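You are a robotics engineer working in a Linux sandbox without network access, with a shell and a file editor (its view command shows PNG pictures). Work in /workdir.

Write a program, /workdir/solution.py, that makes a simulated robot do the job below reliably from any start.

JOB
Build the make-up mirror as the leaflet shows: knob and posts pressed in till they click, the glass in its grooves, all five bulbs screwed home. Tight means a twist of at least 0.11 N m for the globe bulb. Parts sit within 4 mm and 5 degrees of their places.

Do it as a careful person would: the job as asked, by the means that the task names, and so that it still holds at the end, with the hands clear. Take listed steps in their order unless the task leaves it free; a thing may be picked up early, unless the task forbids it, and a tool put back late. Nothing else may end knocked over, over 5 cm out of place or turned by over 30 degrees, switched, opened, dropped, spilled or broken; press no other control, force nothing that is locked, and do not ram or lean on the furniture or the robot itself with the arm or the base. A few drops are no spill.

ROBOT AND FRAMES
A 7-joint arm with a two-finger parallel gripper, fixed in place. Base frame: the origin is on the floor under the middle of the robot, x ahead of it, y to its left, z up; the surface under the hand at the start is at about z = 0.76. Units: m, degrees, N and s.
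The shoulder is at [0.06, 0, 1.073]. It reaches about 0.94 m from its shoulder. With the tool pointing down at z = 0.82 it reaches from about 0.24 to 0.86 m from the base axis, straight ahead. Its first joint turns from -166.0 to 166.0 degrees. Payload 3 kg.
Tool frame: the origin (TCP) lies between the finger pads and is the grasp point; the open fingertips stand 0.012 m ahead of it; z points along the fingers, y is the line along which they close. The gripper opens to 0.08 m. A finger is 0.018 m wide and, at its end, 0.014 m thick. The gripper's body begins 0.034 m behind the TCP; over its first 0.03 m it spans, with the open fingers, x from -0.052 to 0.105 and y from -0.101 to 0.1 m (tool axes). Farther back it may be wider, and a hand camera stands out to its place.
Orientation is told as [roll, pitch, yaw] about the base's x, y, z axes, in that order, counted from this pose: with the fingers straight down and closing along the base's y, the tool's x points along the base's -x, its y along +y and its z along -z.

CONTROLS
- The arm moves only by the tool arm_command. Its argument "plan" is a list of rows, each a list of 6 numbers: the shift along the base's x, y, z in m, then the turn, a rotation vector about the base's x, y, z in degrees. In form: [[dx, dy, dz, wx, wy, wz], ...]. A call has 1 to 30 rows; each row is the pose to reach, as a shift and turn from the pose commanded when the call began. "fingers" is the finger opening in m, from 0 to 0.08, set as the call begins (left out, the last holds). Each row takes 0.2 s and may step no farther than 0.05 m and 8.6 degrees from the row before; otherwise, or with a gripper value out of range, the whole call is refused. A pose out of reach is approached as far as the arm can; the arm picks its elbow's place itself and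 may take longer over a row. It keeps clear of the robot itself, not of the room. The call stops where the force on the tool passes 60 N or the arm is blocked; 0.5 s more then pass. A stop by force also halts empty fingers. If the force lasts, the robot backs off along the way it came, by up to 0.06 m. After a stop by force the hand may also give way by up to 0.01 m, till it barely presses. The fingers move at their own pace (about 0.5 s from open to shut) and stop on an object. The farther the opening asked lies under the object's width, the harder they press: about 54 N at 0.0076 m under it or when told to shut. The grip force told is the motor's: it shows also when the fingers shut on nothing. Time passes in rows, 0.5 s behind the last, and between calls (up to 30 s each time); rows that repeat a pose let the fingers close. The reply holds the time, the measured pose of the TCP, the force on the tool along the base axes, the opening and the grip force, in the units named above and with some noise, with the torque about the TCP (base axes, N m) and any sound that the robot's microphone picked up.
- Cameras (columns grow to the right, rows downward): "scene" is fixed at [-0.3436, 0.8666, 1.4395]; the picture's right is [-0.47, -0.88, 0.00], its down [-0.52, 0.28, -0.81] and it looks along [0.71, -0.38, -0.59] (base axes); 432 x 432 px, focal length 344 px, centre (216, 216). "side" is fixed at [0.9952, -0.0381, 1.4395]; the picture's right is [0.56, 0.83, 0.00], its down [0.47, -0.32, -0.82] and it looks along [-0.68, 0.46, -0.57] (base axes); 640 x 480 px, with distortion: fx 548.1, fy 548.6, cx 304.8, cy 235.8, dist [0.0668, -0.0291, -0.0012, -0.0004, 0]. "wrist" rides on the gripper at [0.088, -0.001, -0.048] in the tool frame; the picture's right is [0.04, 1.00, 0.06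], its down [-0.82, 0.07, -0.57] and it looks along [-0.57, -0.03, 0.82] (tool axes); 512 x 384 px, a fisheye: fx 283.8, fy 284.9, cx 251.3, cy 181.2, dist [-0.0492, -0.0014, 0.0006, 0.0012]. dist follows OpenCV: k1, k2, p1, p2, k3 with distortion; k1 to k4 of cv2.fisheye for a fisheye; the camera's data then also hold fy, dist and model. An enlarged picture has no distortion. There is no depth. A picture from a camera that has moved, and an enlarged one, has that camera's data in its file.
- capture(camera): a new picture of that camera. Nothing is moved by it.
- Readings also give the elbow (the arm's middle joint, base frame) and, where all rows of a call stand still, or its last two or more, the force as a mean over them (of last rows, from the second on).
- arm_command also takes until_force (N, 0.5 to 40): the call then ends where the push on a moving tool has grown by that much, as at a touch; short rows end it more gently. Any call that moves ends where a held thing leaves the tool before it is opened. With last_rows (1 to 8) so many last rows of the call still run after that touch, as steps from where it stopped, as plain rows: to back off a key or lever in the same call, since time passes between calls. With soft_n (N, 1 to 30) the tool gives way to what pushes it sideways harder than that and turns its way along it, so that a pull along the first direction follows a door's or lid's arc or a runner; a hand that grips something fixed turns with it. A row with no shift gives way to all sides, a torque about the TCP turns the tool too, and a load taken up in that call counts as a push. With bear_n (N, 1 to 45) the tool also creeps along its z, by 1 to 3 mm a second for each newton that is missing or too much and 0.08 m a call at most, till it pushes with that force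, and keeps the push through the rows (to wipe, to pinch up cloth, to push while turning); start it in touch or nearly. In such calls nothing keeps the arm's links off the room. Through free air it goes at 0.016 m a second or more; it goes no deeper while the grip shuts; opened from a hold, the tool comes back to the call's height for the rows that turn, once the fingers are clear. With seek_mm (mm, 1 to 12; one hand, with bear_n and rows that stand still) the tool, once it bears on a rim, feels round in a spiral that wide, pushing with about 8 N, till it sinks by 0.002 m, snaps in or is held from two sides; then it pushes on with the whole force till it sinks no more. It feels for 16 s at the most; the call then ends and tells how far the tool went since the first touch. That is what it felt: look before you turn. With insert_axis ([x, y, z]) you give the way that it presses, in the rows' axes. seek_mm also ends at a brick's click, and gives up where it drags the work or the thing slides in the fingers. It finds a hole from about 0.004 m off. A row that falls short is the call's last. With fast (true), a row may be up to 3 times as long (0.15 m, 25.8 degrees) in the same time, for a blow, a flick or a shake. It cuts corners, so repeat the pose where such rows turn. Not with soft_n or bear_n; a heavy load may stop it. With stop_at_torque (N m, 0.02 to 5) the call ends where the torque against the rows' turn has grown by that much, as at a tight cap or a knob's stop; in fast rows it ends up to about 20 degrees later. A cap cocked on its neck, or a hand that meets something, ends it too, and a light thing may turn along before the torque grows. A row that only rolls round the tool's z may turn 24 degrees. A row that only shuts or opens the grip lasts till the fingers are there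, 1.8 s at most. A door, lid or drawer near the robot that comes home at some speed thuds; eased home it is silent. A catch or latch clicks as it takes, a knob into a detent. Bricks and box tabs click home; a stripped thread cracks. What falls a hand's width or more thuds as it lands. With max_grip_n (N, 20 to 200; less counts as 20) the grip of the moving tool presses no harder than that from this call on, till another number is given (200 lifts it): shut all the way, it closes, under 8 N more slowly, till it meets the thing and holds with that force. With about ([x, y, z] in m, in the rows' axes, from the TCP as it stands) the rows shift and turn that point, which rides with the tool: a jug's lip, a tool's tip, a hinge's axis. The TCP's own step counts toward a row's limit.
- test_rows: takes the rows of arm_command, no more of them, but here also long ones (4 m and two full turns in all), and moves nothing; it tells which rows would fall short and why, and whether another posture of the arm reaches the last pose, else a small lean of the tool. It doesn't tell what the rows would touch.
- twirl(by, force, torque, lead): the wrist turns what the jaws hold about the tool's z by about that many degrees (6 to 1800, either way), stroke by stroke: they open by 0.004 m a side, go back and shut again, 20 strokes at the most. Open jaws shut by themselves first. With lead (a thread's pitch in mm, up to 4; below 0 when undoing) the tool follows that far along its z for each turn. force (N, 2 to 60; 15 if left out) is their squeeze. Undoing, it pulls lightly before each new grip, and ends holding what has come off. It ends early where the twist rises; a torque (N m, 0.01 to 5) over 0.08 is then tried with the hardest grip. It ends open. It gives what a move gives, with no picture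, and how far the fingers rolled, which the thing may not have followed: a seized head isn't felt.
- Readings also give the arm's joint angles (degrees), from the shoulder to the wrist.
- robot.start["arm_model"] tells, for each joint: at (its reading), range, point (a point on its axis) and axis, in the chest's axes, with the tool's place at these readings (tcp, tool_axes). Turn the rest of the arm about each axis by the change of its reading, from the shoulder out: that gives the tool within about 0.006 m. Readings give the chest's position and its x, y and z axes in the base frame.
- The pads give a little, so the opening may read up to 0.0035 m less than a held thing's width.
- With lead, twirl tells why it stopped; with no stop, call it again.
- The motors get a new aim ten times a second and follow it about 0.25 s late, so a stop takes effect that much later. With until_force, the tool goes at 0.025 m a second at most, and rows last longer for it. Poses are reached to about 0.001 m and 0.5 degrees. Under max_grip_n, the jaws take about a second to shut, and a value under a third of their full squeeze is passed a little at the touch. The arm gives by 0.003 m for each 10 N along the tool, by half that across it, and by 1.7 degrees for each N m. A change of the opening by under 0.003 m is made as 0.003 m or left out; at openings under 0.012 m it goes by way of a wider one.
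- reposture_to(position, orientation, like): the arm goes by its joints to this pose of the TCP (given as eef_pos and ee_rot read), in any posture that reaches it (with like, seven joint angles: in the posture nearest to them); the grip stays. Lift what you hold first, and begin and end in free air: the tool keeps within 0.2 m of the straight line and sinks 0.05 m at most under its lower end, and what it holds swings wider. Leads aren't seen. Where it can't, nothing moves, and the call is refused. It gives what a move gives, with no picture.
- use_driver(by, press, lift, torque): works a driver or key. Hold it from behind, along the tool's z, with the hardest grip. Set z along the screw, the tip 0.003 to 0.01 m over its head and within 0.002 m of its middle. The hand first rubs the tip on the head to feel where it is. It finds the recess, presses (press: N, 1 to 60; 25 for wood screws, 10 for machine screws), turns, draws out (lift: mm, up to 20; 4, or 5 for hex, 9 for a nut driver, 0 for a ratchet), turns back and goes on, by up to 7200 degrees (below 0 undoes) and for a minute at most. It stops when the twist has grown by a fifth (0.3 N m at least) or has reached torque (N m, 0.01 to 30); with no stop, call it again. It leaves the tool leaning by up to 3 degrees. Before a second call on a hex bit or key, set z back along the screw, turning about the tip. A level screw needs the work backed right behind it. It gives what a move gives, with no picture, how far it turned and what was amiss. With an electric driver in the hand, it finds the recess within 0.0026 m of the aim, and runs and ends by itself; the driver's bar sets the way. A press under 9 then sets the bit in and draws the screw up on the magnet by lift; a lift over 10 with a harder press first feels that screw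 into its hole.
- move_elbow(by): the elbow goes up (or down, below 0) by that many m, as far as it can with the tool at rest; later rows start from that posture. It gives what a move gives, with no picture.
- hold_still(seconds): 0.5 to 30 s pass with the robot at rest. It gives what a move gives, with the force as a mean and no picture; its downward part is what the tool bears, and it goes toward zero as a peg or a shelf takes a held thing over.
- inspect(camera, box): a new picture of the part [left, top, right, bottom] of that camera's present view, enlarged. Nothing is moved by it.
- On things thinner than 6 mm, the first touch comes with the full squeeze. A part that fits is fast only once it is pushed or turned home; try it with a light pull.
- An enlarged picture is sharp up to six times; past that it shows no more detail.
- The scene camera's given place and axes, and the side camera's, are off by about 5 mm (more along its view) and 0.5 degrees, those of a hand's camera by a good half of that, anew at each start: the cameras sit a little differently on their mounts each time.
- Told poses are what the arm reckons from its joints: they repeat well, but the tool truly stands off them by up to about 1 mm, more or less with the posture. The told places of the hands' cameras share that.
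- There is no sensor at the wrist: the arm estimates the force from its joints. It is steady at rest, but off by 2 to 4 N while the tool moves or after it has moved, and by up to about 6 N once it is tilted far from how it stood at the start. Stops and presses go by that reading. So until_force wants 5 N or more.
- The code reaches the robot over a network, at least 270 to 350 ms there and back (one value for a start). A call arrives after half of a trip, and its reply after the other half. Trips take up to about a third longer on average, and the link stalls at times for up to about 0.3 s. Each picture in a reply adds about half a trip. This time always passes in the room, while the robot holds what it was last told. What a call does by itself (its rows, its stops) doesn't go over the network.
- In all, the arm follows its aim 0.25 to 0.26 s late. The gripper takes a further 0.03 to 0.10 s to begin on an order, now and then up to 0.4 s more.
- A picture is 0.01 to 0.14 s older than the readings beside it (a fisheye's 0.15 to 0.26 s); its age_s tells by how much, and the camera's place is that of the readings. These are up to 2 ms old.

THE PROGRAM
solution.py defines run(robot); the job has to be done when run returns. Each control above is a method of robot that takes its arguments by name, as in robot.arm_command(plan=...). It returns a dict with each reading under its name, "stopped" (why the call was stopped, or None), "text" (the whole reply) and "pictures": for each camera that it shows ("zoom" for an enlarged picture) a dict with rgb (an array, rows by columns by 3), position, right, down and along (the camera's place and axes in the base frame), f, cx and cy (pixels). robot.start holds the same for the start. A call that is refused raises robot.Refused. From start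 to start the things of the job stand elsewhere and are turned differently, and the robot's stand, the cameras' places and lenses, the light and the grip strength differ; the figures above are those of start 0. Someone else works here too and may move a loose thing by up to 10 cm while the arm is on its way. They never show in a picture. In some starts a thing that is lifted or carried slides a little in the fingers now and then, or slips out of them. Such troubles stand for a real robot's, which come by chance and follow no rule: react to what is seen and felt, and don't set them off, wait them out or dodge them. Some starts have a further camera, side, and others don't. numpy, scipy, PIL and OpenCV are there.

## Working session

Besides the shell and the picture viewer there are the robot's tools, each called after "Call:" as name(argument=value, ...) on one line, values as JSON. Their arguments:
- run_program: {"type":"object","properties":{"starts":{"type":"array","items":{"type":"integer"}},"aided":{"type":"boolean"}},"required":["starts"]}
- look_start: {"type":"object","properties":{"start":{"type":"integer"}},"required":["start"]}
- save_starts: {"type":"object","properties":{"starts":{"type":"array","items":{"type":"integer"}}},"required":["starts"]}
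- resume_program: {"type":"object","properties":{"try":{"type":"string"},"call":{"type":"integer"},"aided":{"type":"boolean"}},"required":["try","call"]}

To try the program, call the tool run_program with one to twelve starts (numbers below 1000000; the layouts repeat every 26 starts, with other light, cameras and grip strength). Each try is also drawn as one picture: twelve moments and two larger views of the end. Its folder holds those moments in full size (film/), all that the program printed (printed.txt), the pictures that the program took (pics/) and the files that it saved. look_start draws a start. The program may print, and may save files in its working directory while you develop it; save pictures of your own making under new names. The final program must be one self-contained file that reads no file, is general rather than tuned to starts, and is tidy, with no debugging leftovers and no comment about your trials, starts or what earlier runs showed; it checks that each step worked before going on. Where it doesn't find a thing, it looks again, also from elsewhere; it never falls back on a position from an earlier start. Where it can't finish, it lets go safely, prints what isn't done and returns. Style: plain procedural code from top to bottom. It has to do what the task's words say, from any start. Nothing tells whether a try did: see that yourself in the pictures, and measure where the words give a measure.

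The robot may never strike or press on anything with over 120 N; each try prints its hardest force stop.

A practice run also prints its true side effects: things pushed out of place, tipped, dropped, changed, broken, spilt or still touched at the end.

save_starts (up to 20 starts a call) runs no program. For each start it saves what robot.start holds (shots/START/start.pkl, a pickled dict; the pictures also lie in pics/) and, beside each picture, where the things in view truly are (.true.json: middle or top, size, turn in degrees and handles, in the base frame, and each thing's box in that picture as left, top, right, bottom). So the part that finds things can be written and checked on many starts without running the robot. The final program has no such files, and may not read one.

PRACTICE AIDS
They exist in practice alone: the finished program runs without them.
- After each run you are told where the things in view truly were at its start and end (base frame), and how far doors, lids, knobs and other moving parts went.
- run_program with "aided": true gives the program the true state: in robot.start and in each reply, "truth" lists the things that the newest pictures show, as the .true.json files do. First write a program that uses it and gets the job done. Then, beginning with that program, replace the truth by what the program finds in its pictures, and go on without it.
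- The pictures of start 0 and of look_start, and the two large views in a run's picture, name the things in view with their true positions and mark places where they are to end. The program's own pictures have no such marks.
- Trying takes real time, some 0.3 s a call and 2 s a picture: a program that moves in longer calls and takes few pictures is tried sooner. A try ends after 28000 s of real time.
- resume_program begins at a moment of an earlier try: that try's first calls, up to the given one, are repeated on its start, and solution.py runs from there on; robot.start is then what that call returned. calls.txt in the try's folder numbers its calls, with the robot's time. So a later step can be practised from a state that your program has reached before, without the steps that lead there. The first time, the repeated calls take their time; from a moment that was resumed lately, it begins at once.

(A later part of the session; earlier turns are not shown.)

View /workdir/tmp/m.jpg

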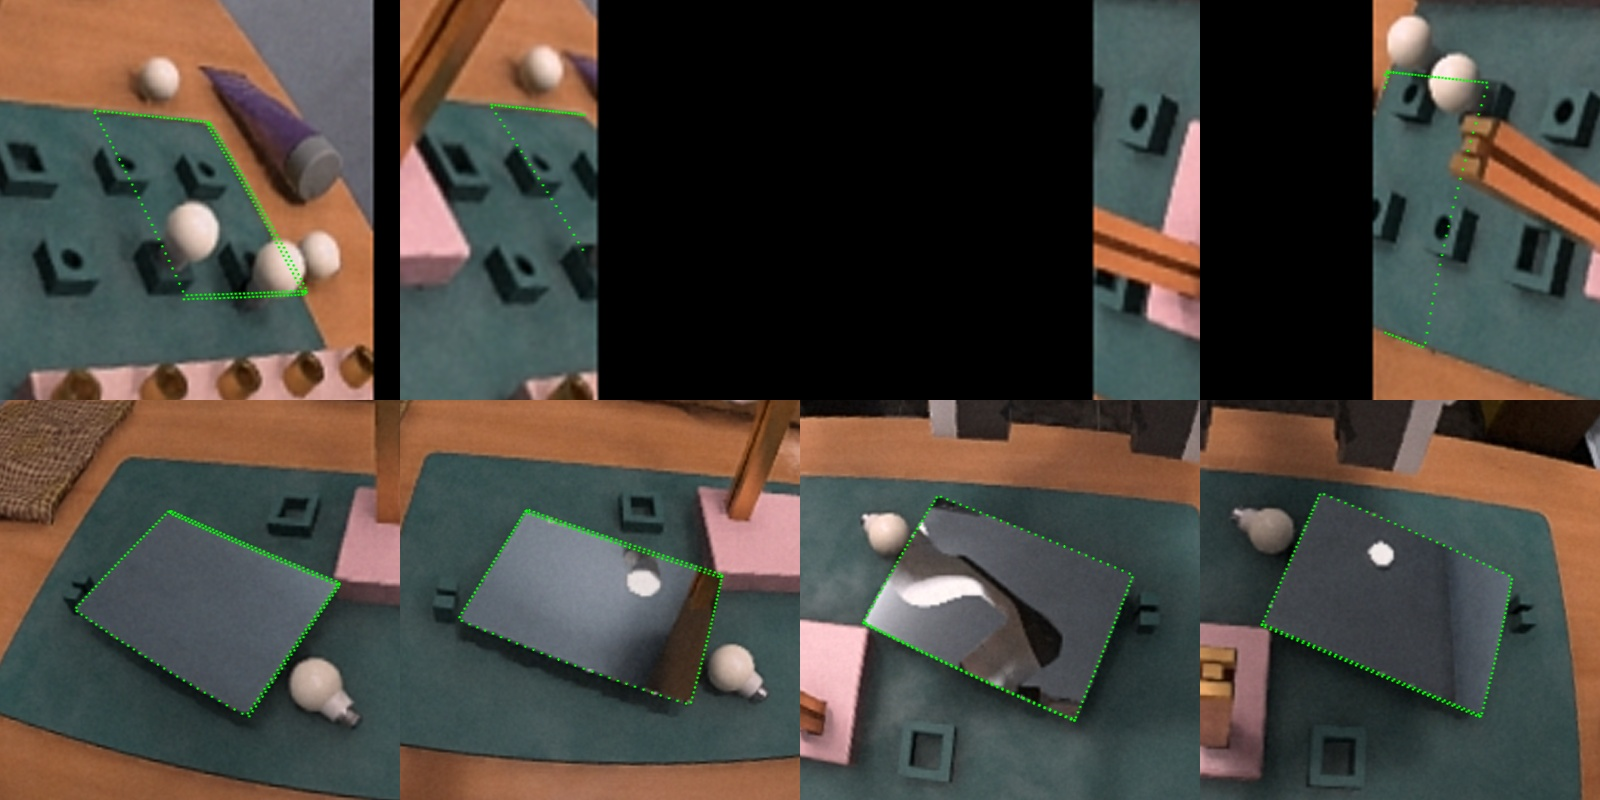

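```bash
cd /workdir && cp -r src bak/src_11 && cat src/a_head.py src/b_arm.py src/c_cam.py src/e_fit.py
```

```text
"""Builds the make-up mirror: knob, two posts, glass, bulb rail and five bulbs.

A pose is a pair (position in m, 3 x 3 matrix of axes) in the base frame. The drawings of
the parts are in mm; they are scaled by the kit's size, which is measured on the mirror base.
"""
import functools

import cv2
import numpy as np
from scipy import ndimage
from scipy.spatial import cKDTree
from scipy.spatial.transform import Rotation

MM = 0.001
EX, EY, EZ = np.eye(3)
LEVEL = np.eye(3)
TOOL_DOWN = np.diag([-1.0, 1.0, -1.0])
TABLE_HEIGHT = 0.76  # roughly; the true height is measured
SEATING_TORQUE, TIGHT_TORQUE = 0.06, 0.11  # N m
HARDEST_PUSH = 52    # N
STROKE = 108         # degrees; in a wider turn the open fingers would catch on the next bulb
LIFT = 0.026         # takes any part out of its holder
TRIES = 8            # for each part
PARTS = ['knob', 'post 1', 'post 2', 'glass', 'rail', *(f'bulb {k}' for k in range(1, 6))]

ARM = {}    # the robot, its last readings and what it holds
KIT = {}    # the kit's size and the surroundings
PLACE = {}  # the last seen pose of each part, by name


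# ------------------------------------------------------------------ geometry

def unit(vector):
    return vector / np.maximum(np.linalg.norm(vector, axis=-1, keepdims=True), 1e-12)


def length(vector):
    return float(np.linalg.norm(vector))


def turn(vector):
    """The matrix of a rotation vector in degrees."""
    return cv2.Rodrigues(np.radians(np.asarray(vector, float)))[0]


def turn_of(matrix):
    return Rotation.from_matrix(matrix).as_rotvec(degrees=True)


def swing(start, end):
    """The shortest rotation vector that takes one direction to another."""
    across = np.cross(start, end)
    return unit(across) * np.degrees(np.arctan2(length(across), start @ end))


def heading(vector):
    return np.degrees(np.arctan2(vector[..., 1], vector[..., 0]))


def wrapped(angle, low=-180.0):
    return (angle - low) % 360 + low


def compose(outer, inner):
    return outer[0] + outer[1] @ inner[0], outer[1] @ inner[1]


def inverse(pose):
    back = np.linalg.inv(pose[1])
    return -back @ pose[0], back


def shifted(pose, shift):
    return pose[0] + shift, pose[1]


def spun(pose, yaw, point=None):
    """A pose turned about the vertical through a point, or through itself."""
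    point = pose[0] if point is None else point
    return point + turn(yaw * EZ) @ (pose[0] - point), turn(yaw * EZ) @ pose[1]


def tilt_of(direction):
    return np.degrees(np.arccos(np.clip(direction[..., 2], -1, 1)))


def on_part(pose, points):
    """Points of a part's drawing, in the base frame."""
    return pose[0] + np.asarray(points, float) @ pose[1].T * (KIT['scale'] * MM)


def tool_axes(yaw, pitch=0.0, roll=0.0):
    return turn(yaw * EZ) @ turn(pitch * EY) @ turn(roll * EX) @ TOOL_DOWN


def pointing_down(axes):
    return turn(swing(axes[:, 2], -EZ)) @ axes


def grid(*ranges):
    """All combinations of some values, along the last axis."""
    return np.stack(np.meshgrid(*ranges, indexing='ij'), axis=-1).astype(float)
# ------------------------------------------------------------------ arm

def note(reply, aim=None):
    """Keeps a reply's readings. Tells whether the call ran to its end."""
    roll, pitch, yaw = reply['ee_rot']
    pose = np.array(reply['eef_pos']), tool_axes(yaw, pitch, roll)
    whole = not reply['stopped'] and 'out of reach' not in reply['text']
    ARM.update(pose=pose, aim=pose, width=reply['width'], force=np.array(reply['ft_force']),
               joints=np.array(reply['joint angles']), stopped=reply['stopped'])
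    ARM['heard'] += str(reply.get('heard', ''))
    if aim is not None and whole:
        error = pose[0] - aim[0]
        skew = turn_of(pose[1] @ aim[1].T)
        loaded = length(ARM['force']) > 8
        share = 0.0 if loaded else 0.3 if length(error) < 1.5 * MM and length(skew) < 1 else 1.0
        ARM['aim'] = aim[0] + share * error, turn(share * skew) @ aim[1]
    return whole


def as_rows(poses):
    position, axes = ARM['aim']
    return [np.r_[p - position, turn_of(r @ axes.T)].tolist() for p, r in poses]


def follow(poses, **options):
    """Moves through poses. Tells whether the arm got to the last one."""
    for first in range(0, len(poses), 20):
        part = poses[first:first + 20]
        if not note(ARM['robot'].arm_command(plan=as_rows(part), **options), part[-1]):
            return False
    return True


def set_fingers(width, squeeze=200):
    follow([ARM['aim']], fingers=float(width), max_grip_n=squeeze)


def linkage(angles):
    """The joints' points and axes and the tool's pose, for rows of joint angles."""
    model = ARM['model']
    axes, shift = np.tile(LEVEL, (len(angles), 1, 1)), np.tile(ARM['chest'], (len(angles), 1))
    points, spins = [], []
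    for joint in range(7):
        points.append(axes @ model['point'][joint] + shift)
        spins.append(axes @ model['axis'][joint])
        change = angles[:, joint, None] - model['at'][joint]
        step = Rotation.from_rotvec(spins[-1] * change, degrees=True).as_matrix()
        axes, shift = step @ axes, np.einsum('nij,nj->ni', step, shift - points[-1]) + points[-1]
    return (np.stack(points, 1), np.stack(spins, 1),
            axes @ model['tcp'] + shift, axes @ model['tool_axes'].T)


def postures(poses):
    """Elbow-up joint angles for tool poses, and the degrees left to the nearest limit."""
    positions, axes = (np.array(part) for part in zip(*poses))
    angles = np.tile([0.0, 15, 0, 115, 0, 50, 0], (len(poses), 1))
    angles[:, 0] = heading(positions - ARM['shoulder'])
    upright = axes @ TOOL_DOWN
    yaw = np.degrees(np.arctan2(upright[:, 1, 0] - upright[:, 0, 1],
                                upright[:, 0, 0] + upright[:, 1, 1]))
    angles[:, 6] = wrapped(angles[:, 0] - yaw, -225)
    for _ in range(25):
        points, spins, tcp, tool = linkage(angles)
        error = np.hstack([positions - tcp, 0.3 * np.radians(turn_of(axes @ tool.swapaxes(1, 2)))])
        effect = np.concatenate([np.cross(spins, tcp[:, None] - points), 0.3 * spins], axis=2)
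        damped = effect.swapaxes(1, 2) @ effect + 2e-4 * np.eye(6)
        change = np.degrees(effect @ np.linalg.solve(damped, error[..., None]))[..., 0]
        angles += change / np.maximum(1, np.abs(change).max(1, keepdims=True) / 15)
    low, high = ARM['model']['range'].T.copy()
    low[3] = 34  # the elbow is straight a little below this
    slack = np.minimum(angles - low, high - angles).min(1)
    return angles, np.where(np.abs(error).max(1) < MM, slack, -99)


def path(start, end, step=0.04, eased=True):
    """Poses along a straight line, rolling the way round that the last joint allows."""
    angles = postures([start, end])[0]
    if start is ARM['aim']:
        angles[0] = ARM['joints']
    sweep = wrapped(heading(end[0] - ARM['shoulder']) - heading(start[0] - ARM['shoulder']))
    lean = swing(start[1][:, 2], end[1][:, 2])
    roll = turn_of((turn(lean) @ start[1]).T @ end[1])[2]
    roll = wrapped(roll, angles[1, 6] - angles[0, 6] - sweep - 180)
    rows = max(length(end[0] - start[0]) / step, np.hypot(length(lean), roll) / 8)
    count = max(1, int(np.ceil(rows * (1.5 if eased else 1))))
    shares = np.arange(1, count + 1) / count
    if eased:
        shares = shares ** 2 * (3 - 2 * shares)
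    return [(start[0] + s * (end[0] - start[0]), turn(s * lean) @ start[1] @ turn(s * roll * EZ))
            for s in shares]


def raise_elbow():
    """Brings the arm back to the elbow-up posture as far as it follows, in steps that are short
    enough to leave the tool at rest."""
    aim, before = ARM['aim'], np.inf
    wanted = postures([aim])[0][0]
    angles = Rotation.from_matrix(aim[1] @ TOOL_DOWN).as_euler('xyz', degrees=True)
    while 7 < (left := np.abs(wanted - ARM['joints']).max()) < before - 3:
        like, before = ARM['joints'] + (wanted - ARM['joints']) / round(left / 14), left
        try:
            note(ARM['robot'].reposture_to(position=aim[0].tolist(), orientation=angles.tolist(),
                                           like=like.tolist()), aim)
        except ARM['robot'].Refused:
            print('   reposture refused', ARM['joints'], wanted)  #D
            return


def glide(pose, step=0.04):
    return follow(path(ARM['aim'], pose, step))


def creep(pose, step=0.004, force=6):
    """Goes slowly toward a pose. Tells whether it got there without touching anything."""
    return follow(path(ARM['aim'], pose, step, eased=False), until_force=force)


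def edge_in(pose):
    """Creeps to a pose, and tries once more after a touch, as the force reading is noisy.
    Tells whether it got there."""
    return any(creep(pose) or length(ARM['pose'][0] - pose[0]) < 2 * MM for _ in range(2))


def within_reach(pose):
    """The pose, drawn in or out and turned about the vertical as far as the arm needs it."""
    outward = unit((pose[0] - ARM['shoulder']) * [1, 1, 0])
    changes = grid(np.arange(-15, 8) * 0.02, [0, -25, 25, -50, 50]).reshape(-1, 2)
    changes = changes[np.argsort(np.abs(changes) @ [1, 0.001])]
    poses = [(pose[0] + shift * outward, turn(yaw * EZ) @ pose[1]) for shift, yaw in changes]
    return poses[np.argmax(np.minimum(postures(poses)[1], 12))]
# ------------------------------------------------------------------ cameras

def hand_blocks(width):
    """The fingers and the hand as boxes in the tool frame: middle and half sizes in mm."""
    half = width / MM / 2
    blocks = [box for side in (-1, 1) for box in (
        ([0, side * (half + 7.2), 2.5], [9.2, 7.2, 9.2]),
        ([0, side * (half + 14.5), -10], [10, 5, 4]),
        ([0, side * (half + 19), -24], [10.5, 6.5, 10]))]
    blocks += [([0, 0, -46], [23, 101, 12]), ([0, 0, -82], [31, 103, 24]),
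               ([-41, 0, -64], [12, 18, 19]), ([0, -68, -122], [29, 27, 18]),
               ([56, 0, -80], [26, 8, 14]), (ARM['camera'][0] / MM + [3, 0, -7], [10, 18, 8]),
               (ARM['camera'][0] / MM + [7, 0, -19], [19, 18, 12])]
    return np.array(blocks, float)


def hand_screens(tool, laden=True):
    """The boxes that ride on the hand and hide things from its camera."""
    screens = [(tool[0] + tool[1] @ middle, tool[1], half + 0.5 * MM)
               for middle, half in hand_blocks(ARM['width'])[:7] * MM]
    if laden and ARM['held']:
        part = compose(tool, ARM['grip'])
        screens.append(box_of(ARM['held'], part))
        if ARM['held'] == 'rail':
            screens += [(middle, part[1], np.full(3, 10 * MM))
                        for middle in on_part(part, SOCKETS - 10 * EZ)]
    return screens


def make_view(picture, on_hand=True):
    """A picture with its camera's data, and the boxes that hide things in it."""
    left, _, right = np.linalg.svd(np.array([picture[k] for k in ('right', 'down', 'along')]).T)
    return {'rgb': picture['rgb'], 'tone': np.sqrt(picture['rgb'].astype(np.float32) + 8),
            'told': (np.array(picture['position']), left @ right), 'on_hand': on_hand,
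            'focal': np.array([picture['f'], picture.get('fy', picture['f'])]),
            'centre': np.array([picture['cx'], picture['cy']]) - 0.5,
            'model': picture.get('model'), 'dist': picture.get('dist'),
            'screens': hand_screens(ARM['pose']) if on_hand else []}


def view_from(tool):
    """The hand camera's data as they would be at a pose of the tool."""
    return dict(ARM['lens'], told=compose(tool, ARM['camera']), screens=hand_screens(tool))


def eye_of(view):
    """The camera's pose, with the error of the hand camera's mount taken out."""
    mount = ARM['mount'] * view['on_hand']
    return compose(view['told'], (mount[:3] * MM, turn(mount[3:])))


def lens_gain(view, square):
    terms = {'fisheye': 4, 'radial': 2}.get(view['model'], 0)
    return 1 + sum(view['dist'][k] * square ** (k + 1) for k in range(terms))


def project(view, points):
    """The pixels at which points show."""
    eye, axes = eye_of(view)
    local = (points - eye) @ axes
    off_axis = np.hypot(local[..., 0], local[..., 1]) + 1e-12
    if view['model'] == 'fisheye':
        spread = np.arctan2(off_axis, local[..., 2])
    else:
        widest = 1.6 if view['model'] else 1e3
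        spread = np.minimum(off_axis / np.maximum(local[..., 2], 1e-6), widest)
    gain = spread * lens_gain(view, spread ** 2) / off_axis
    return local[..., :2] * gain[..., None] * view['focal'] + view['centre']


def in_picture(view, pixels, border=3):
    size = np.array(view['rgb'].shape[1::-1])
    return np.all((pixels >= border) & (pixels < size - 1 - border), -1)


def sample(image, pixels, blend=cv2.INTER_LINEAR):
    return cv2.remap(image, pixels.astype(np.float32), None, blend, borderMode=cv2.BORDER_REPLICATE)


def in_sight(view, points, screens=()):
    """Which points lie in the picture, hidden neither by the hand nor by the given boxes."""
    eye = eye_of(view)[0]
    seen = in_picture(view, project(view, points))
    for middle, axes, half in [*view['screens'], *screens]:
        start, way = (eye - middle) @ axes, (points - eye) @ axes + 1e-12
        near, far = (-half - start) / way, (half - start) / way
        enters, leaves = np.minimum(near, far).max(-1), np.maximum(near, far).min(-1)
        seen &= ~((enters < leaves) & (enters < 1) & (leaves > 0))
    return seen


def wide_view(camera='wrist'):
    return make_view(ARM['robot'].capture(camera=camera)['pictures'][camera], camera == 'wrist')


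def close_view(point, radius):
    """An enlarged picture of the hand camera round a point."""
    lens = view_from(ARM['pose'])
    size = np.array(lens['rgb'].shape[1::-1])
    half = np.clip(lens['focal'][0] * np.arctan(radius / length(point - eye_of(lens)[0])), 30, 170)
    middle = np.clip(project(lens, point), half, size - half)
    box = [int(value) for value in np.r_[middle - half, middle + half]]
    return make_view(ARM['robot'].inspect(camera='wrist', box=box)['pictures']['zoom'])


def wake(robot):
    """Takes in the robot's state at the start."""
    start = robot.start
    for table in (ARM, KIT, PLACE):
        table.clear()
    model = {key: np.array(value, float) for key, value in start['arm_model'].items()}
    chest = np.array(start['chest position'])
    ARM.update(robot=robot, model=model, chest=chest, shoulder=chest + model['point'][0],
               mount=np.zeros(6), heard='', held=None)
    KIT.update(scale=1.0,                     # the kit's size against the drawings
               measured=False,                # whether that size and the camera's mount are known
               room=np.zeros((0, 3)),         # points on the things round the board
               surveys=0, surveyed=False,     # looks over the table, and whether the last one holds
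               missing=[],                    # the parts that it did not show
               fitted={'base': np.zeros(3)},  # the parts in their seats, with the seats
               screwed=set(), fast={'base'},  # the seated bulbs, and the parts that are home
               clipped=False,                 # whether the glass was put into its clips
               troubles=0, failed=[])         # setbacks with the present part; grasps to avoid
    note(start)
    picture = start['pictures']['wrist']
    axes = np.array([picture[key] for key in ('right', 'down', 'along')]).T
    ARM['camera'] = compose(inverse(ARM['pose']), (np.array(picture['position']), axes))
    ARM['lens'] = make_view(picture)
# ------------------------------------------------------------------ fitting drawings to pictures

def edges_in(view, drawing, pose, screens):
    """The points and directions of a drawing's edges that a picture can show."""
    edges = drawing((eye_of(view)[0] - pose[0]) @ pose[1] / (KIT['scale'] * MM))
    points, ways = on_part(pose, edges[:, :3]), edges[:, 3:] @ pose[1].T
    seen = in_sight(view, points, screens)
    return points[seen], ways[seen]


def search_edges(view, points, ways, reach):
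    """Looks across each edge, reach mm to either side, for the nearest clear one in the picture.

    Gives the directions of the search, the offsets found and a pixel's size in mm, and how
    clear each find is, from 0 to 1.
    """
    sides = unit(np.cross(ways, points - eye_of(view)[0]))
    pixels = project(view, points)
    along = unit(project(view, points + 0.1 * MM * ways) - pixels)
    across = along[:, ::-1] * [-1, 1]
    gain = ((project(view, points + MM * sides) - pixels) * across).sum(1)
    span = np.maximum(reach * np.abs(gain), 2.0)
    count = int(min(50, np.ceil(2 * np.median(span))))
    shares = np.linspace(-1, 1, 2 * count + 1)
    spots = pixels[:, None] + (shares * span[:, None])[..., None] * across[:, None]
    stride = np.maximum(0.8, span / count)[:, None]
    step = sum(sign * sample(view['tone'], spots + (stride * (sign * across + k * along))[:, None],
                             cv2.INTER_CUBIC) for sign in (-1, 1) for k in (-2, 0, 2))
    step = np.linalg.norm(step, axis=2) / 3
    before, here, after = step[:, :-2], step[:, 1:-1], step[:, 2:]
    merit = ((here >= before) & (here > after)) * here / (here + 1) * np.exp(-shares[1:-1] ** 2)
    best = np.arange(len(points)), merit.argmax(1)
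    finer = 0.5 * (before - after)[best] / np.minimum((before + after - 2 * here)[best], -1e-6)
    offsets = (shares[1:-1][best[1]] + np.clip(finer, -1, 1) / count) * span / gain
    clear = (merit[best] > 0) * np.clip((here[best] - 0.25) / 0.6, 0, 1)
    return sides, offsets, 1 / np.abs(gain), clear


def fit(views, drawing, pose, play, reaches=(3, 2, 1.5, 1, 0.7, 0.5), pivot=None, screens=(),
        calibrating=False):
    """Moves a drawing onto its edges in the pictures. Gives its pose and the share that matches.

    play tells how far it may shift (mm) and turn (degrees) along the pivot's axes. With
    calibrating, the kit's size and the error of the camera's mount are found as well.
    """
    centre, axes = pivot or (pose[0], LEVEL)
    play = np.r_[play, calibrating * np.array([0.03, 3, 3, 3, 0.3, 0.3, 0.3])] + 1e-9
    moved = np.r_[np.zeros(7), calibrating * ARM['mount']] / play
    match = 0.0
    for reach in reaches:
        rows = []
        for view in views:
            points, ways = edges_in(view, drawing, pose, screens)
            if len(points) < 8:
                continue
            sides, offsets, grain, clear = search_edges(view, points, ways, reach)
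            eye, eye_axes = eye_of(view)
            rows.append(np.c_[sides @ axes,
                              np.radians(np.cross(points - centre, sides)) @ axes / MM,
                              (sides * (points - pose[0])).sum(1) / MM,
                              -sides @ eye_axes,
                              -np.radians(np.cross(points - eye, sides)) @ eye_axes / MM,
                              offsets, grain, clear])
        if not rows:
            return pose, 0.0
        rows = np.vstack(rows)
        effect, (offsets, grain, clear) = rows[:, :13] * play, rows[:, 13:].T
        change = np.zeros(13)
        for _ in range(6):
            miss = (effect @ change - offsets) / (0.3 * np.maximum(reach, 1.5 * grain))
            weighted = effect.T * clear / (1 + miss ** 2) / (0.25 + grain ** 2)
            change = np.linalg.solve(weighted @ effect + np.eye(13), weighted @ offsets - moved)
        match = np.mean(clear * np.exp(-((effect @ change - offsets) / (0.3 + 0.6 * grain)) ** 2))
        moved += change
        change *= play
        spin = turn(axes @ change[3:6])
        pose = centre + spin @ (pose[0] - centre) + axes @ change[:3] * MM, spin @ pose[1]
        centre = centre + axes @ change[:3] * MM
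        KIT['scale'] *= 1 + change[6]
        ARM['mount'] = ARM['mount'] + change[7:]
    return pose, float(match)


def best_of(finds):
    return max(finds, key=lambda found: found[1])


def ranked(views, drawing, finds, screens):
    """The finds by how many edges match beyond chance, so that none wins by hiding its edges."""
    gains = [(match - 0.35) * sum(len(edges_in(view, drawing, pose, screens)[0]) for view in views)
             for pose, match in finds]
    return [finds[k] for k in np.argsort(np.negative(gains))]
```

```bash
cd /workdir && cat src/d_parts.py src/f_move.py
```

```text
# ------------------------------------------------------------------ drawings of the parts
# A drawing lists the edges that show from an eye's place: rows of a point and a direction.

BOARD = np.array([387.5, 151.0, 6.0])      # half length, half width, height
BASE = np.array([122.7, 51.0, 28.7])
POST = np.array([9.5, 11.45, 155.0])
GLASS = np.array([84.85, 1.9, 120.0])
RAIL = np.array([130.2, 19.86, 21.3])
KNOB = np.array([12.3, 12.3, 18.3])
HOLES = np.array([[-89.7, 20.9, BASE[2]], [89.7, 20.9, BASE[2]]])
SHAFT = np.array([0, -30.1, BASE[2] + 11.45])
SOCKETS = np.array([[56.56 * k, 0, 36.2] for k in range(-2, 3)])
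GLOBE = 16.95                              # its radius; a bulb is drawn round its middle
THREAD, PITCH = 5.9, 2.6                   # how far a bulb is screwed down in all, and in one turn
SEATS = {'knob': [[*SHAFT[:2], BASE[2]]], 'post': HOLES - 20.7 * EZ, 'glass': [HOLES.mean(0)],
         'rail': [[0, 20.9, 151.9]], 'bulb': SOCKETS + [0, 20.9, 151.9 + 30.5]}  # on the base
POCKETS = np.array([[-175, 81, 0], [175, 81, 0]])  # on the board, for the posts
BULB_HOLDERS = [(180, 0), (255, 0), (331, 0), (255, 81), (331, 81)]
HOLDERS = ([([x, y, 7.2], [15, 15, 7.2]) for x, y in BULB_HOLDERS]  # middle, half sizes
           + [(pocket + 6 * EZ, [19, 21, 6]) for pocket in POCKETS]
           + [([x, -38, 11], [7.5, 12.5, 11]) for x in (-331, -218)])
CLIPS = np.array([-274.3, -38, 0])         # the middle between the two that are for the glass


def line(start, end, spacing):
    start, way = np.array(start, float), np.subtract(end, start)
    count = max(2, round(length(way) / spacing))
    shares = (np.arange(count)[:, None] + 0.5) / count
    return np.hstack([start + shares * way, np.tile(unit(way), (count, 1))])


def rectangle(middle, half_x, half_y, spacing, inset=0.5):
    sides = [(half_y * EY, (half_x - inset) * EX), (half_x * EX, (half_y - inset) * EY)]
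    return np.vstack([line(middle + sign * out - along, middle + sign * out + along, spacing)
                      for out, along in sides for sign in (-1, 1)])


def ring(middle, radius, count, axis=EZ):
    first = unit(np.cross(axis, [0.6, 0.8, 0.013]))
    angles = np.arange(count)[:, None] * 2 * np.pi / count
    out = np.cos(angles) * first + np.sin(angles) * np.cross(axis, first)
    return np.hstack([middle + radius * out, np.cross(axis, out)])


def ball(eye, middle, radius, count):
    share = min(radius / length(eye - middle), 0.9)
    return ring(middle + (eye - middle) * share ** 2, radius * np.sqrt(1 - share ** 2), count,
                unit(eye - middle))


def drum(eye, foot, foot_radius, height, top_radius, count):
    """The outline of an upright cylinder or cone."""
    side, top = unit(np.cross(EZ, eye - foot + 1e-6)), foot + height * EZ
    edges = [line(foot + sign * foot_radius * side, top + sign * top_radius * side, 1.5)
             for sign in (-1, 1)]
    for middle, radius, end in ((foot, foot_radius, -1), (top, top_radius, 1)):
        rim = ring(middle, radius, count)
        near = ((rim[:, :3] - middle) * (eye - rim[:, :3])).sum(1) > 0
        edges.append(rim[near != (end * (eye - middle)[2] > 0)])
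    return np.vstack(edges)


def block(eye, size, rounding, spacing):
    """The outline of a block with rounded edges."""
    edges = rectangle(0 * EZ, size[0] - rounding, size[1] - rounding, spacing, 3)
    out = np.abs(edges[:, [4, 3, 5]]) * np.sign(edges[:, :3])
    near = ((eye - edges[:, :3]) * out).sum(1) > rounding
    edges[:, 2] = np.where(near, rounding, size[2] - rounding)
    grazed = unit(np.cross(edges[:, 3:], edges[:, :3] - eye))
    edges[:, :3] += rounding * grazed * np.sign((grazed * out).sum(1, keepdims=True))
    return edges


def board_edges(eye):
    return rectangle(-1.3 * EZ, *BOARD[:2], 8, 25)


def base_edges(eye):
    """Its outline, the two holes for the posts and the shaft for the knob."""
    holes = [rectangle(hole - deep * EZ, 10.88 - less, 12.8 - less, 2)
             for hole in HOLES for deep, less in ((0, 0), (1.33, 1.14))]
    return np.vstack([block(eye, BASE, 3.5, 4), *holes, ring(SHAFT, 1.9, 8),
                      ring(SHAFT - 1.13 * EZ, 2.8, 12)])


def clips_edges(eye):
    return np.vstack([rectangle(middle, 7.05, 4.7, 1.5, 1)
                      for middle in grid([-56.55, 56.55], [-7.65, 7.65], [22]).reshape(-1, 3)])


def knob_edges(eye):
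    body = drum(eye, 0 * EZ, 12.1, 16.2, 12.1, 40)
    from_above = eye[2] > 1.7 * length(eye[:2])
    return np.vstack([ring(KNOB[2] * EZ, 10.85, 40), body[from_above | (body[:, 2] < 16)]])


def post_edges(eye):
    """An H-shaped bar with a bevelled top."""
    half_x, half_y, top = POST
    edges = [rectangle(np.array([0, sign * 7.14, top - deep]), half_x - less, 4.31 - less, 1.5)
             for sign in (-1, 1) for deep, less in ((0, 1.6), (2.63, 0))]
    for x, y in grid([-half_x, half_x], [-half_y, -2.83, 2.83, half_y]).reshape(-1, 2):
        if (eye[0] - x) * x > 0 or (abs(y) == half_y and (eye[1] - y) * y > 0):
            edges.append(line([x, y, 24], [x, y, top - 3], 6))
    return np.vstack(edges)


def post_end(eye, height, less=0.0):
    """The edges round one end of a post that lie on the eye's side."""
    rim = np.vstack([rectangle(middle, POST[0] - less, 4.31 - less, 0.7, 1)
                     for middle in np.array([[0, -7.14, height], [0, 7.14, height]])])
    outer = np.sign(rim[:, :2]) * (np.abs(rim[:, :2]) > POST[:2] - less - 0.1)
    return rim[outer @ eye[:2] > 20]


def held_post_edges(eye):
    return np.vstack([post_edges(eye), post_end(eye, 0)])


def fallen_post_edges(eye):
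    sides = post_edges(eye)
    return np.vstack([sides[sides[:, 5] > 0.9], post_end(eye, 0), post_end(eye, POST[2] - 2.63),
                      post_end(eye, POST[2], 1.6)])


def moved_edges(drawing, pose, eye):
    edges = drawing((eye - pose[0]) @ pose[1])
    return np.hstack([pose[0] + edges[:, :3] @ pose[1].T, edges[:, 3:] @ pose[1].T])


def glass_edges(eye):
    """A thin plate, standing on a long side."""
    half_x, half_y, top = GLASS
    near_x, near_y = np.sign(eye[:2]) * GLASS[:2]
    if abs(eye[1]) < 10 and length(eye) < 400:  # edge on: three corners, both sides of the bevels
        edges = [line([x * 0.998, -1.2, z], [x * 0.998, 1.2, z], 0.15)
                 for x, z in ((near_x, 0.2), (near_x, top - 0.2), (-near_x, top - 0.2))]
        for y, less in ((-1.83, 0.3), (-1.5, 0), (1.5, 0), (1.83, 0.3)):
            corner = [near_x * (1 - less / half_x), y, top - less]
            edges += [line([-near_x, y, corner[2]], corner, 6), line([corner[0], y, 0], corner, 6)]
        return np.vstack(edges)
    edges = [rectangle(top * EZ, half_x, half_y, 4),
             line([-half_x, near_y, 0], [half_x, near_y, 0], 6)]
    for x, y in grid([-half_x, half_x], [-half_y, half_y]).reshape(-1, 2):
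        if (eye[0] - x) * x > 0 or y == near_y:
            edges.append(line([x, y, 0], [x, y, top], 4))
    return np.vstack(edges)


def rail_edges(eye):
    """Its outline, its sockets and the globes of the bulbs that are screwed home."""
    globes = [KIT['fitted'][name] - SEATS['rail'][0] for name in KIT['fast'] if 'bulb' in name]
    edges = [block(eye, RAIL, 2.9, 4)]
    edges += [ball(eye, globe - THREAD * EZ, GLOBE - 0.1, 40) for globe in globes]
    for socket in SOCKETS:
        steep = unit(eye - socket)[2]
        if steep > 0.25:
            edges += [ring(socket - deep * EZ, radius, 20)
                      for deep, radius in ((0, 10.83), (0, 7.6), (1.05, 6.74))]
        if steep < 0.6:
            edges.append(drum(eye, socket - 14.9 * EZ, 10.83, 14.9, 10.83, 20))
    return np.vstack(edges)


def globe_edges(eye):
    return ball(eye, 0 * EZ, GLOBE - 0.1, 60)


def bulb_edges(eye):
    """The globe, the neck and the cap, as far as they do not hide each other."""
    globe, tip, rim = globe_edges(eye), ball(eye, -32.2 * EZ, 6.07, 32), ring(-24.8 * EZ, 9.0, 48)
    neck, cap = drum(eye, -24.8 * EZ, 9.0, 10.5, 9.96, 4), drum(eye, -33 * EZ, 6.0, 8, 6.0, 4)
    side, slope = unit(np.cross(EZ, eye)), (eye[2] + 24.8) / length(eye[:2])
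    bare = cap[:, 2] < -24.8 - 6.7 * slope
    clear = (rim[:, :2] @ eye[:2] > 0) | ((slope < -0.05) & (np.abs(rim[:, :3] @ side) > 6.6))
    stem = np.vstack([neck[neck[:, 5] > 0.5], rim[clear], cap[bare & (cap[:, 5] > 0.5)],
                      tip[tip[:, 2] < -32.2]])
    way = unit(stem[:, :3] - eye)
    behind = (np.linalg.norm(np.cross(way, eye), axis=1) < GLOBE + 0.3) & (stem[:, :3] @ eye < 0)
    covered = (np.abs(globe[:, :3] @ side) < 10) & (globe[:, 2] < -11)
    return np.vstack([globe[~covered], stem[~behind]])


DRAWINGS = {'base': base_edges, 'knob': knob_edges, 'post': post_edges, 'glass': glass_edges,
            'rail': rail_edges, 'bulb': bulb_edges, 'clips': clips_edges}
SIZES = {'base': BASE, 'knob': KNOB, 'post': POST, 'glass': GLASS, 'rail': RAIL}


def kind_of(name):
    return name.split()[0]


def box_of(name, pose):
    """A part as a box: middle, axes and half sizes."""
    if kind_of(name) == 'bulb':
        return on_part(pose, -11 * EZ), pose[1], np.array([13, 13, 27]) * MM
    half = SIZES[kind_of(name)] * [1, 1, 0.5]
    return on_part(pose, half[2] * EZ), pose[1], half * KIT['scale'] * MM


def seat_at(point):
    return on_part(PLACE['base'], point), PLACE['base'][1]


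def vacant(kind):
    """The seats for a kind of part that are still empty, as points of the base's drawing."""
    return [point for point in np.array(SEATS[kind])
            if not any(np.allclose(point, taken) for taken in KIT['fitted'].values())]


def next_step():
    return next((kind for kind in SEATS if vacant(kind)), None)


def note_fitted(name, point):
    PLACE[name], KIT['fitted'][name] = seat_at(point), point


def loose_parts(kind=''):
    return [name for name in PARTS
            if name.startswith(kind) and name in PLACE and name not in KIT['fitted']]


def is_lying(name):
    return tilt_of(PLACE[name][1][:, 2]) > 30


def is_fallen_post(name):
    return kind_of(name) == 'post' and is_lying(name)


def drawing_of(name):
    if is_fallen_post(name):
        return fallen_post_edges
    if kind_of(name) == 'post' and name == ARM['held']:
        return held_post_edges
    return DRAWINGS[kind_of(name)]


def screens_but(*names):
    return [box_of(name, pose) for name, pose in PLACE.items()
            if name not in ('board', ARM['held'], *names)]


def box_skin(middle, half, spacing=4):
    points = grid(*(np.linspace(-h, h, int(2 * h / spacing) + 2) for h in half)).reshape(-1, 3)
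    return middle + points[(np.abs(points) == half)[:, :2].any(1) | (points[:, 2] == half[2])]


def round_skin(middle, heights, radii):
    return np.vstack([ring(middle + z * EZ, np.interp(z, heights, radii), 20)[:, :3]
                      for z in np.linspace(heights[0], heights[-1], 2 + int(np.ptp(heights) / 3))])


@functools.cache
def skin_of(kind):
    """Points all over a part's surface."""
    if kind == 'board':
        holders = [box_skin(*holder) for holder in HOLDERS]
        return np.vstack([rectangle(-EZ, *BOARD[:2], 6)[:, :3], *holders])
    if kind == 'bulb':
        return round_skin(0 * EZ, [-38, -26, -25, -14, -9, -3, 3, 9, 14, 17],
                          [6, 6, 9, 10, 14.4, 16.8, 16.8, 14.4, 9.6, 3])
    if kind == 'knob':
        return round_skin(0 * EZ, [0, KNOB[2]], KNOB[:2])
    half = SIZES[kind] * [1, 1, 0.5]
    skin = [box_skin(half[2] * EZ, half, 5 if kind == 'rail' else 7)]
    if kind == 'rail':
        skin += [round_skin(socket, [-6, 0], [11, 11]) for socket in SOCKETS]
    return np.vstack(skin)
# ------------------------------------------------------------------ keeping clear

# The arm as balls, in mm: how far behind the TCP or the wrist, how far aside, and the radius.
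WRIST = [(120, 49), (150, 49), (185, 54), (220, 56), (260, 58)]
FOREARM = [(0, -10, 64), (0, 40, 62), (0, 90, 64), (70, 80, 58), (130, 35, 88), (210, 10, 80),
           (290, 0, 85)]
# Lines of sight of the hand camera, as turns of the tool's z; the last ones look past a held part.
GAZES = [[0, -32, 0], [0, -16, 0], [15, -30, 0], [-15, -30, 0], [38, -30, 0], [-38, -30, 0]]


def obstacles(*skipped):
    skins = [on_part(pose, skin_of(kind_of(name))) for name, pose in PLACE.items()
             if name not in (ARM['held'], *skipped)]
    return cKDTree(np.vstack([KIT['room'], *skins]))


def box_gaps(points, middles, halves):
    """For each box, the distance to the nearest point; below zero where one lies inside."""
    if not len(points):
        return np.full(len(middles), np.inf)
    over = np.abs(points[:, None] - middles) - halves
    return (np.linalg.norm(np.maximum(over, 0), axis=2) + np.minimum(over.max(2), 0)).min(0)


def beside_board(points):
    """How far points lie outside the board's outline, in mm."""
    local = (points - PLACE['board'][0]) @ PLACE['board'][1] / (KIT['scale'] * MM)
    return (np.abs(local[..., :2]) - BOARD[:2]).max(-1)


def height_of(points):
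    """How high points are over the board, or over the table beside it, in mm."""
    return (points[..., 2] - PLACE['board'][0][2]) / MM + BOARD[2] * (beside_board(points) > 4)


def leeway(poses, widths, around, laden=False):
    """For each tool pose the room that is left, in mm; a joint near its limit counts alike."""
    angles, slack = postures(poses)
    joints, spins, tcp, tool = linkage(angles)
    balls = [(tcp - back * MM * tool[:, :, 2], radius) for back, radius in WRIST]
    balls += [(joints[:, 5] + (aside * spins[:, 5] - back * spins[:, 4]) * MM, radius)
              for back, aside, radius in FOREARM]
    room = np.min([around.query(middle, distance_upper_bound=0.15)[0] / MM - radius
                   for middle, radius in balls], axis=0)
    room = np.minimum(room, np.minimum(2 * slack - 6, 30))
    for index in np.flatnonzero(room > 0):
        position, axes = poses[index]
        middles, halves = hand_blocks(np.broadcast_to(widths, len(poses))[index]).swapaxes(0, 1)
        spare = np.where(np.arange(len(middles)) < 6, 0, 4)
        lowest = height_of(position + middles @ axes.T * MM) - halves @ np.abs(axes[2])
        points = (around.data - position) @ axes / MM
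        points = points[(np.abs(points - [30, 0, -64]) < [120, 133, 106]).all(1)]
        by_fingers = points[(np.abs(points[:, 0]) < 40) & (np.abs(points[:, 1]) < 80)]
        gaps = np.r_[box_gaps(by_fingers, middles[:6], halves[:6]),
                     box_gaps(points[points[:, 2] < -5], middles[6:], halves[6:])]
        gaps -= np.clip(gaps / 2, 0, spare)
        room[index] = min(room[index], gaps.min(), 3 * (lowest - 2 * spare - 0.7).min())
        if laden:
            middle, box_axes, half = box_of(ARM['held'], compose(poses[index], ARM['grip']))
            gap = box_gaps((around.data - middle) @ box_axes, [0], [half])[0] / MM
            room[index] = min(room[index], gap, height_of(middle) - half @ np.abs(box_axes[2]) / MM)
    return room


def roomiest(routes, around, ends):
    """The first of some routes that leaves all the room wanted, or else the best, and the share
    of that room that it leaves. Less is wanted near the ends, given with their own room."""
    best = None, -np.inf
    for stops in routes:
        poses = [pose for leg in zip(stops, stops[1:]) for pose in path(*leg, 0.015, eased=False)]
        places = np.array([pose[0] for pose in poses])
        near = [room - 1 + 0.1 * np.linalg.norm(places - end[0], axis=1) / MM for end, room in ends]
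        wanted = np.minimum(np.min(near, axis=0), 25)
        least = np.minimum(wanted, min(4, *(room - 1 for _, room in ends))) - 2
        shares = (leeway(poses, ARM['width'], around, bool(ARM['held'])) - least) / (wanted - least)
        best = best_of([best, (stops, shares.min())])
        if best[1] > 0.8:
            break
    return best


def way_up(pose, height, around, ends):
    """The stops from a pose up to a height: straight up, or first aside under an overhang."""
    rise = height - pose[0][2]
    if rise < 0.01:
        return [pose]
    sidesteps = [far * turn(yaw * EZ)[:, 0] + min(up, rise) * EZ
                 for far, up in ((0.025, 0.04), (0.05, 0.04), (0.07, 0.01))
                 for yaw in range(0, 360, 30)]
    routes = ([*stops, within_reach((np.r_[stops[-1][0][:2], height], pose[1]))]
              for stops in [[pose]] + [[pose, shifted(pose, step)] for step in sidesteps])
    return roomiest(routes, around, ends)[0]


def routes_to(goal, around, ends):
    """Lists of stops: the straight way if it is short, then higher and higher ones."""
    start = ARM['aim']
    if length((goal[0] - start[0])[:2]) < 0.12:
        yield [start, goal]
    for height in PLACE['board'][0][2] + np.arange(0.2, 0.45, 0.06):
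        yield way_up(start, height, around, ends) + way_up(goal, height, around, ends)[::-1]


def travel(*goals):
    """Goes straight, or over the things in between, to the first of some poses in free air
    to which there is a clear way."""
    around = obstacles()
    for goal in goals:
        ends = [ARM['aim'], goal]
        ends = list(zip(ends, leeway(ends, ARM['width'], around, bool(ARM['held']))))
        stops, share = roomiest(routes_to(goal, around, ends), around, ends)
        if share < 0.8 or len(stops) > 4: print('   travel: share %.2f ends %.1f %.1f, %d stops' % (share, ends[0][1], ends[1][1], len(stops)))  #D
        if share >= 0:
            break
    else:
        raise RuntimeError('there is no clear way')
    raise_elbow()
    for stop in stops[1:]:
        if not glide(stop):
            raise RuntimeError(f"the arm did not get there ({ARM['stopped'] or 'out of reach'})")
        raise_elbow()


def go_and_see(name, points, axes, distance):
    """Brings the camera to where it sees these points of a part, with the tool's axes and the
    distance as near to the given ones as it can. After each trouble it looks from another side."""
    points, axes = np.reshape(points, (-1, 3)), turn(25 * KIT['troubles'] * EZ) @ axes
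    middle, screens = points.mean(0), screens_but(name)
    upright = pointing_down(axes)
    outward = turn(20 * np.cross(-EZ, unit(middle - ARM['shoulder'])))
    poses, costs = [], []
    for gaze in GAZES:
        for yaw, farther in grid(range(-180, 180, 20), [0, 0.05, 0.1, 0.17]).reshape(-1, 2):
            sight = ARM['camera'][0] + (distance + farther) * turn(gaze)[:, 2]
            spin, cost = turn(yaw * EZ), abs(yaw) / 40 + farther * 25 + (gaze != GAZES[0]) * 0.4
            for rank, tool in enumerate((spin @ axes, spin @ upright, outward @ spin @ upright)):
                poses.append((middle - tool @ sight, tool))
                hidden = 1 - in_sight(view_from(poses[-1]), points, screens).mean()
                costs.append(cost + rank * 0.7 + 8 * hidden)
    around = obstacles()
    for batch in np.array_split(np.argsort(costs), 18):
        room = leeway([poses[k] for k in batch], ARM['width'], around, bool(ARM['held']))
        if room.max() > 15:
            return travel(*(poses[k] for k in batch[room > 15][:12]))
    raise RuntimeError(f'there is no place to see the {name} from')
```

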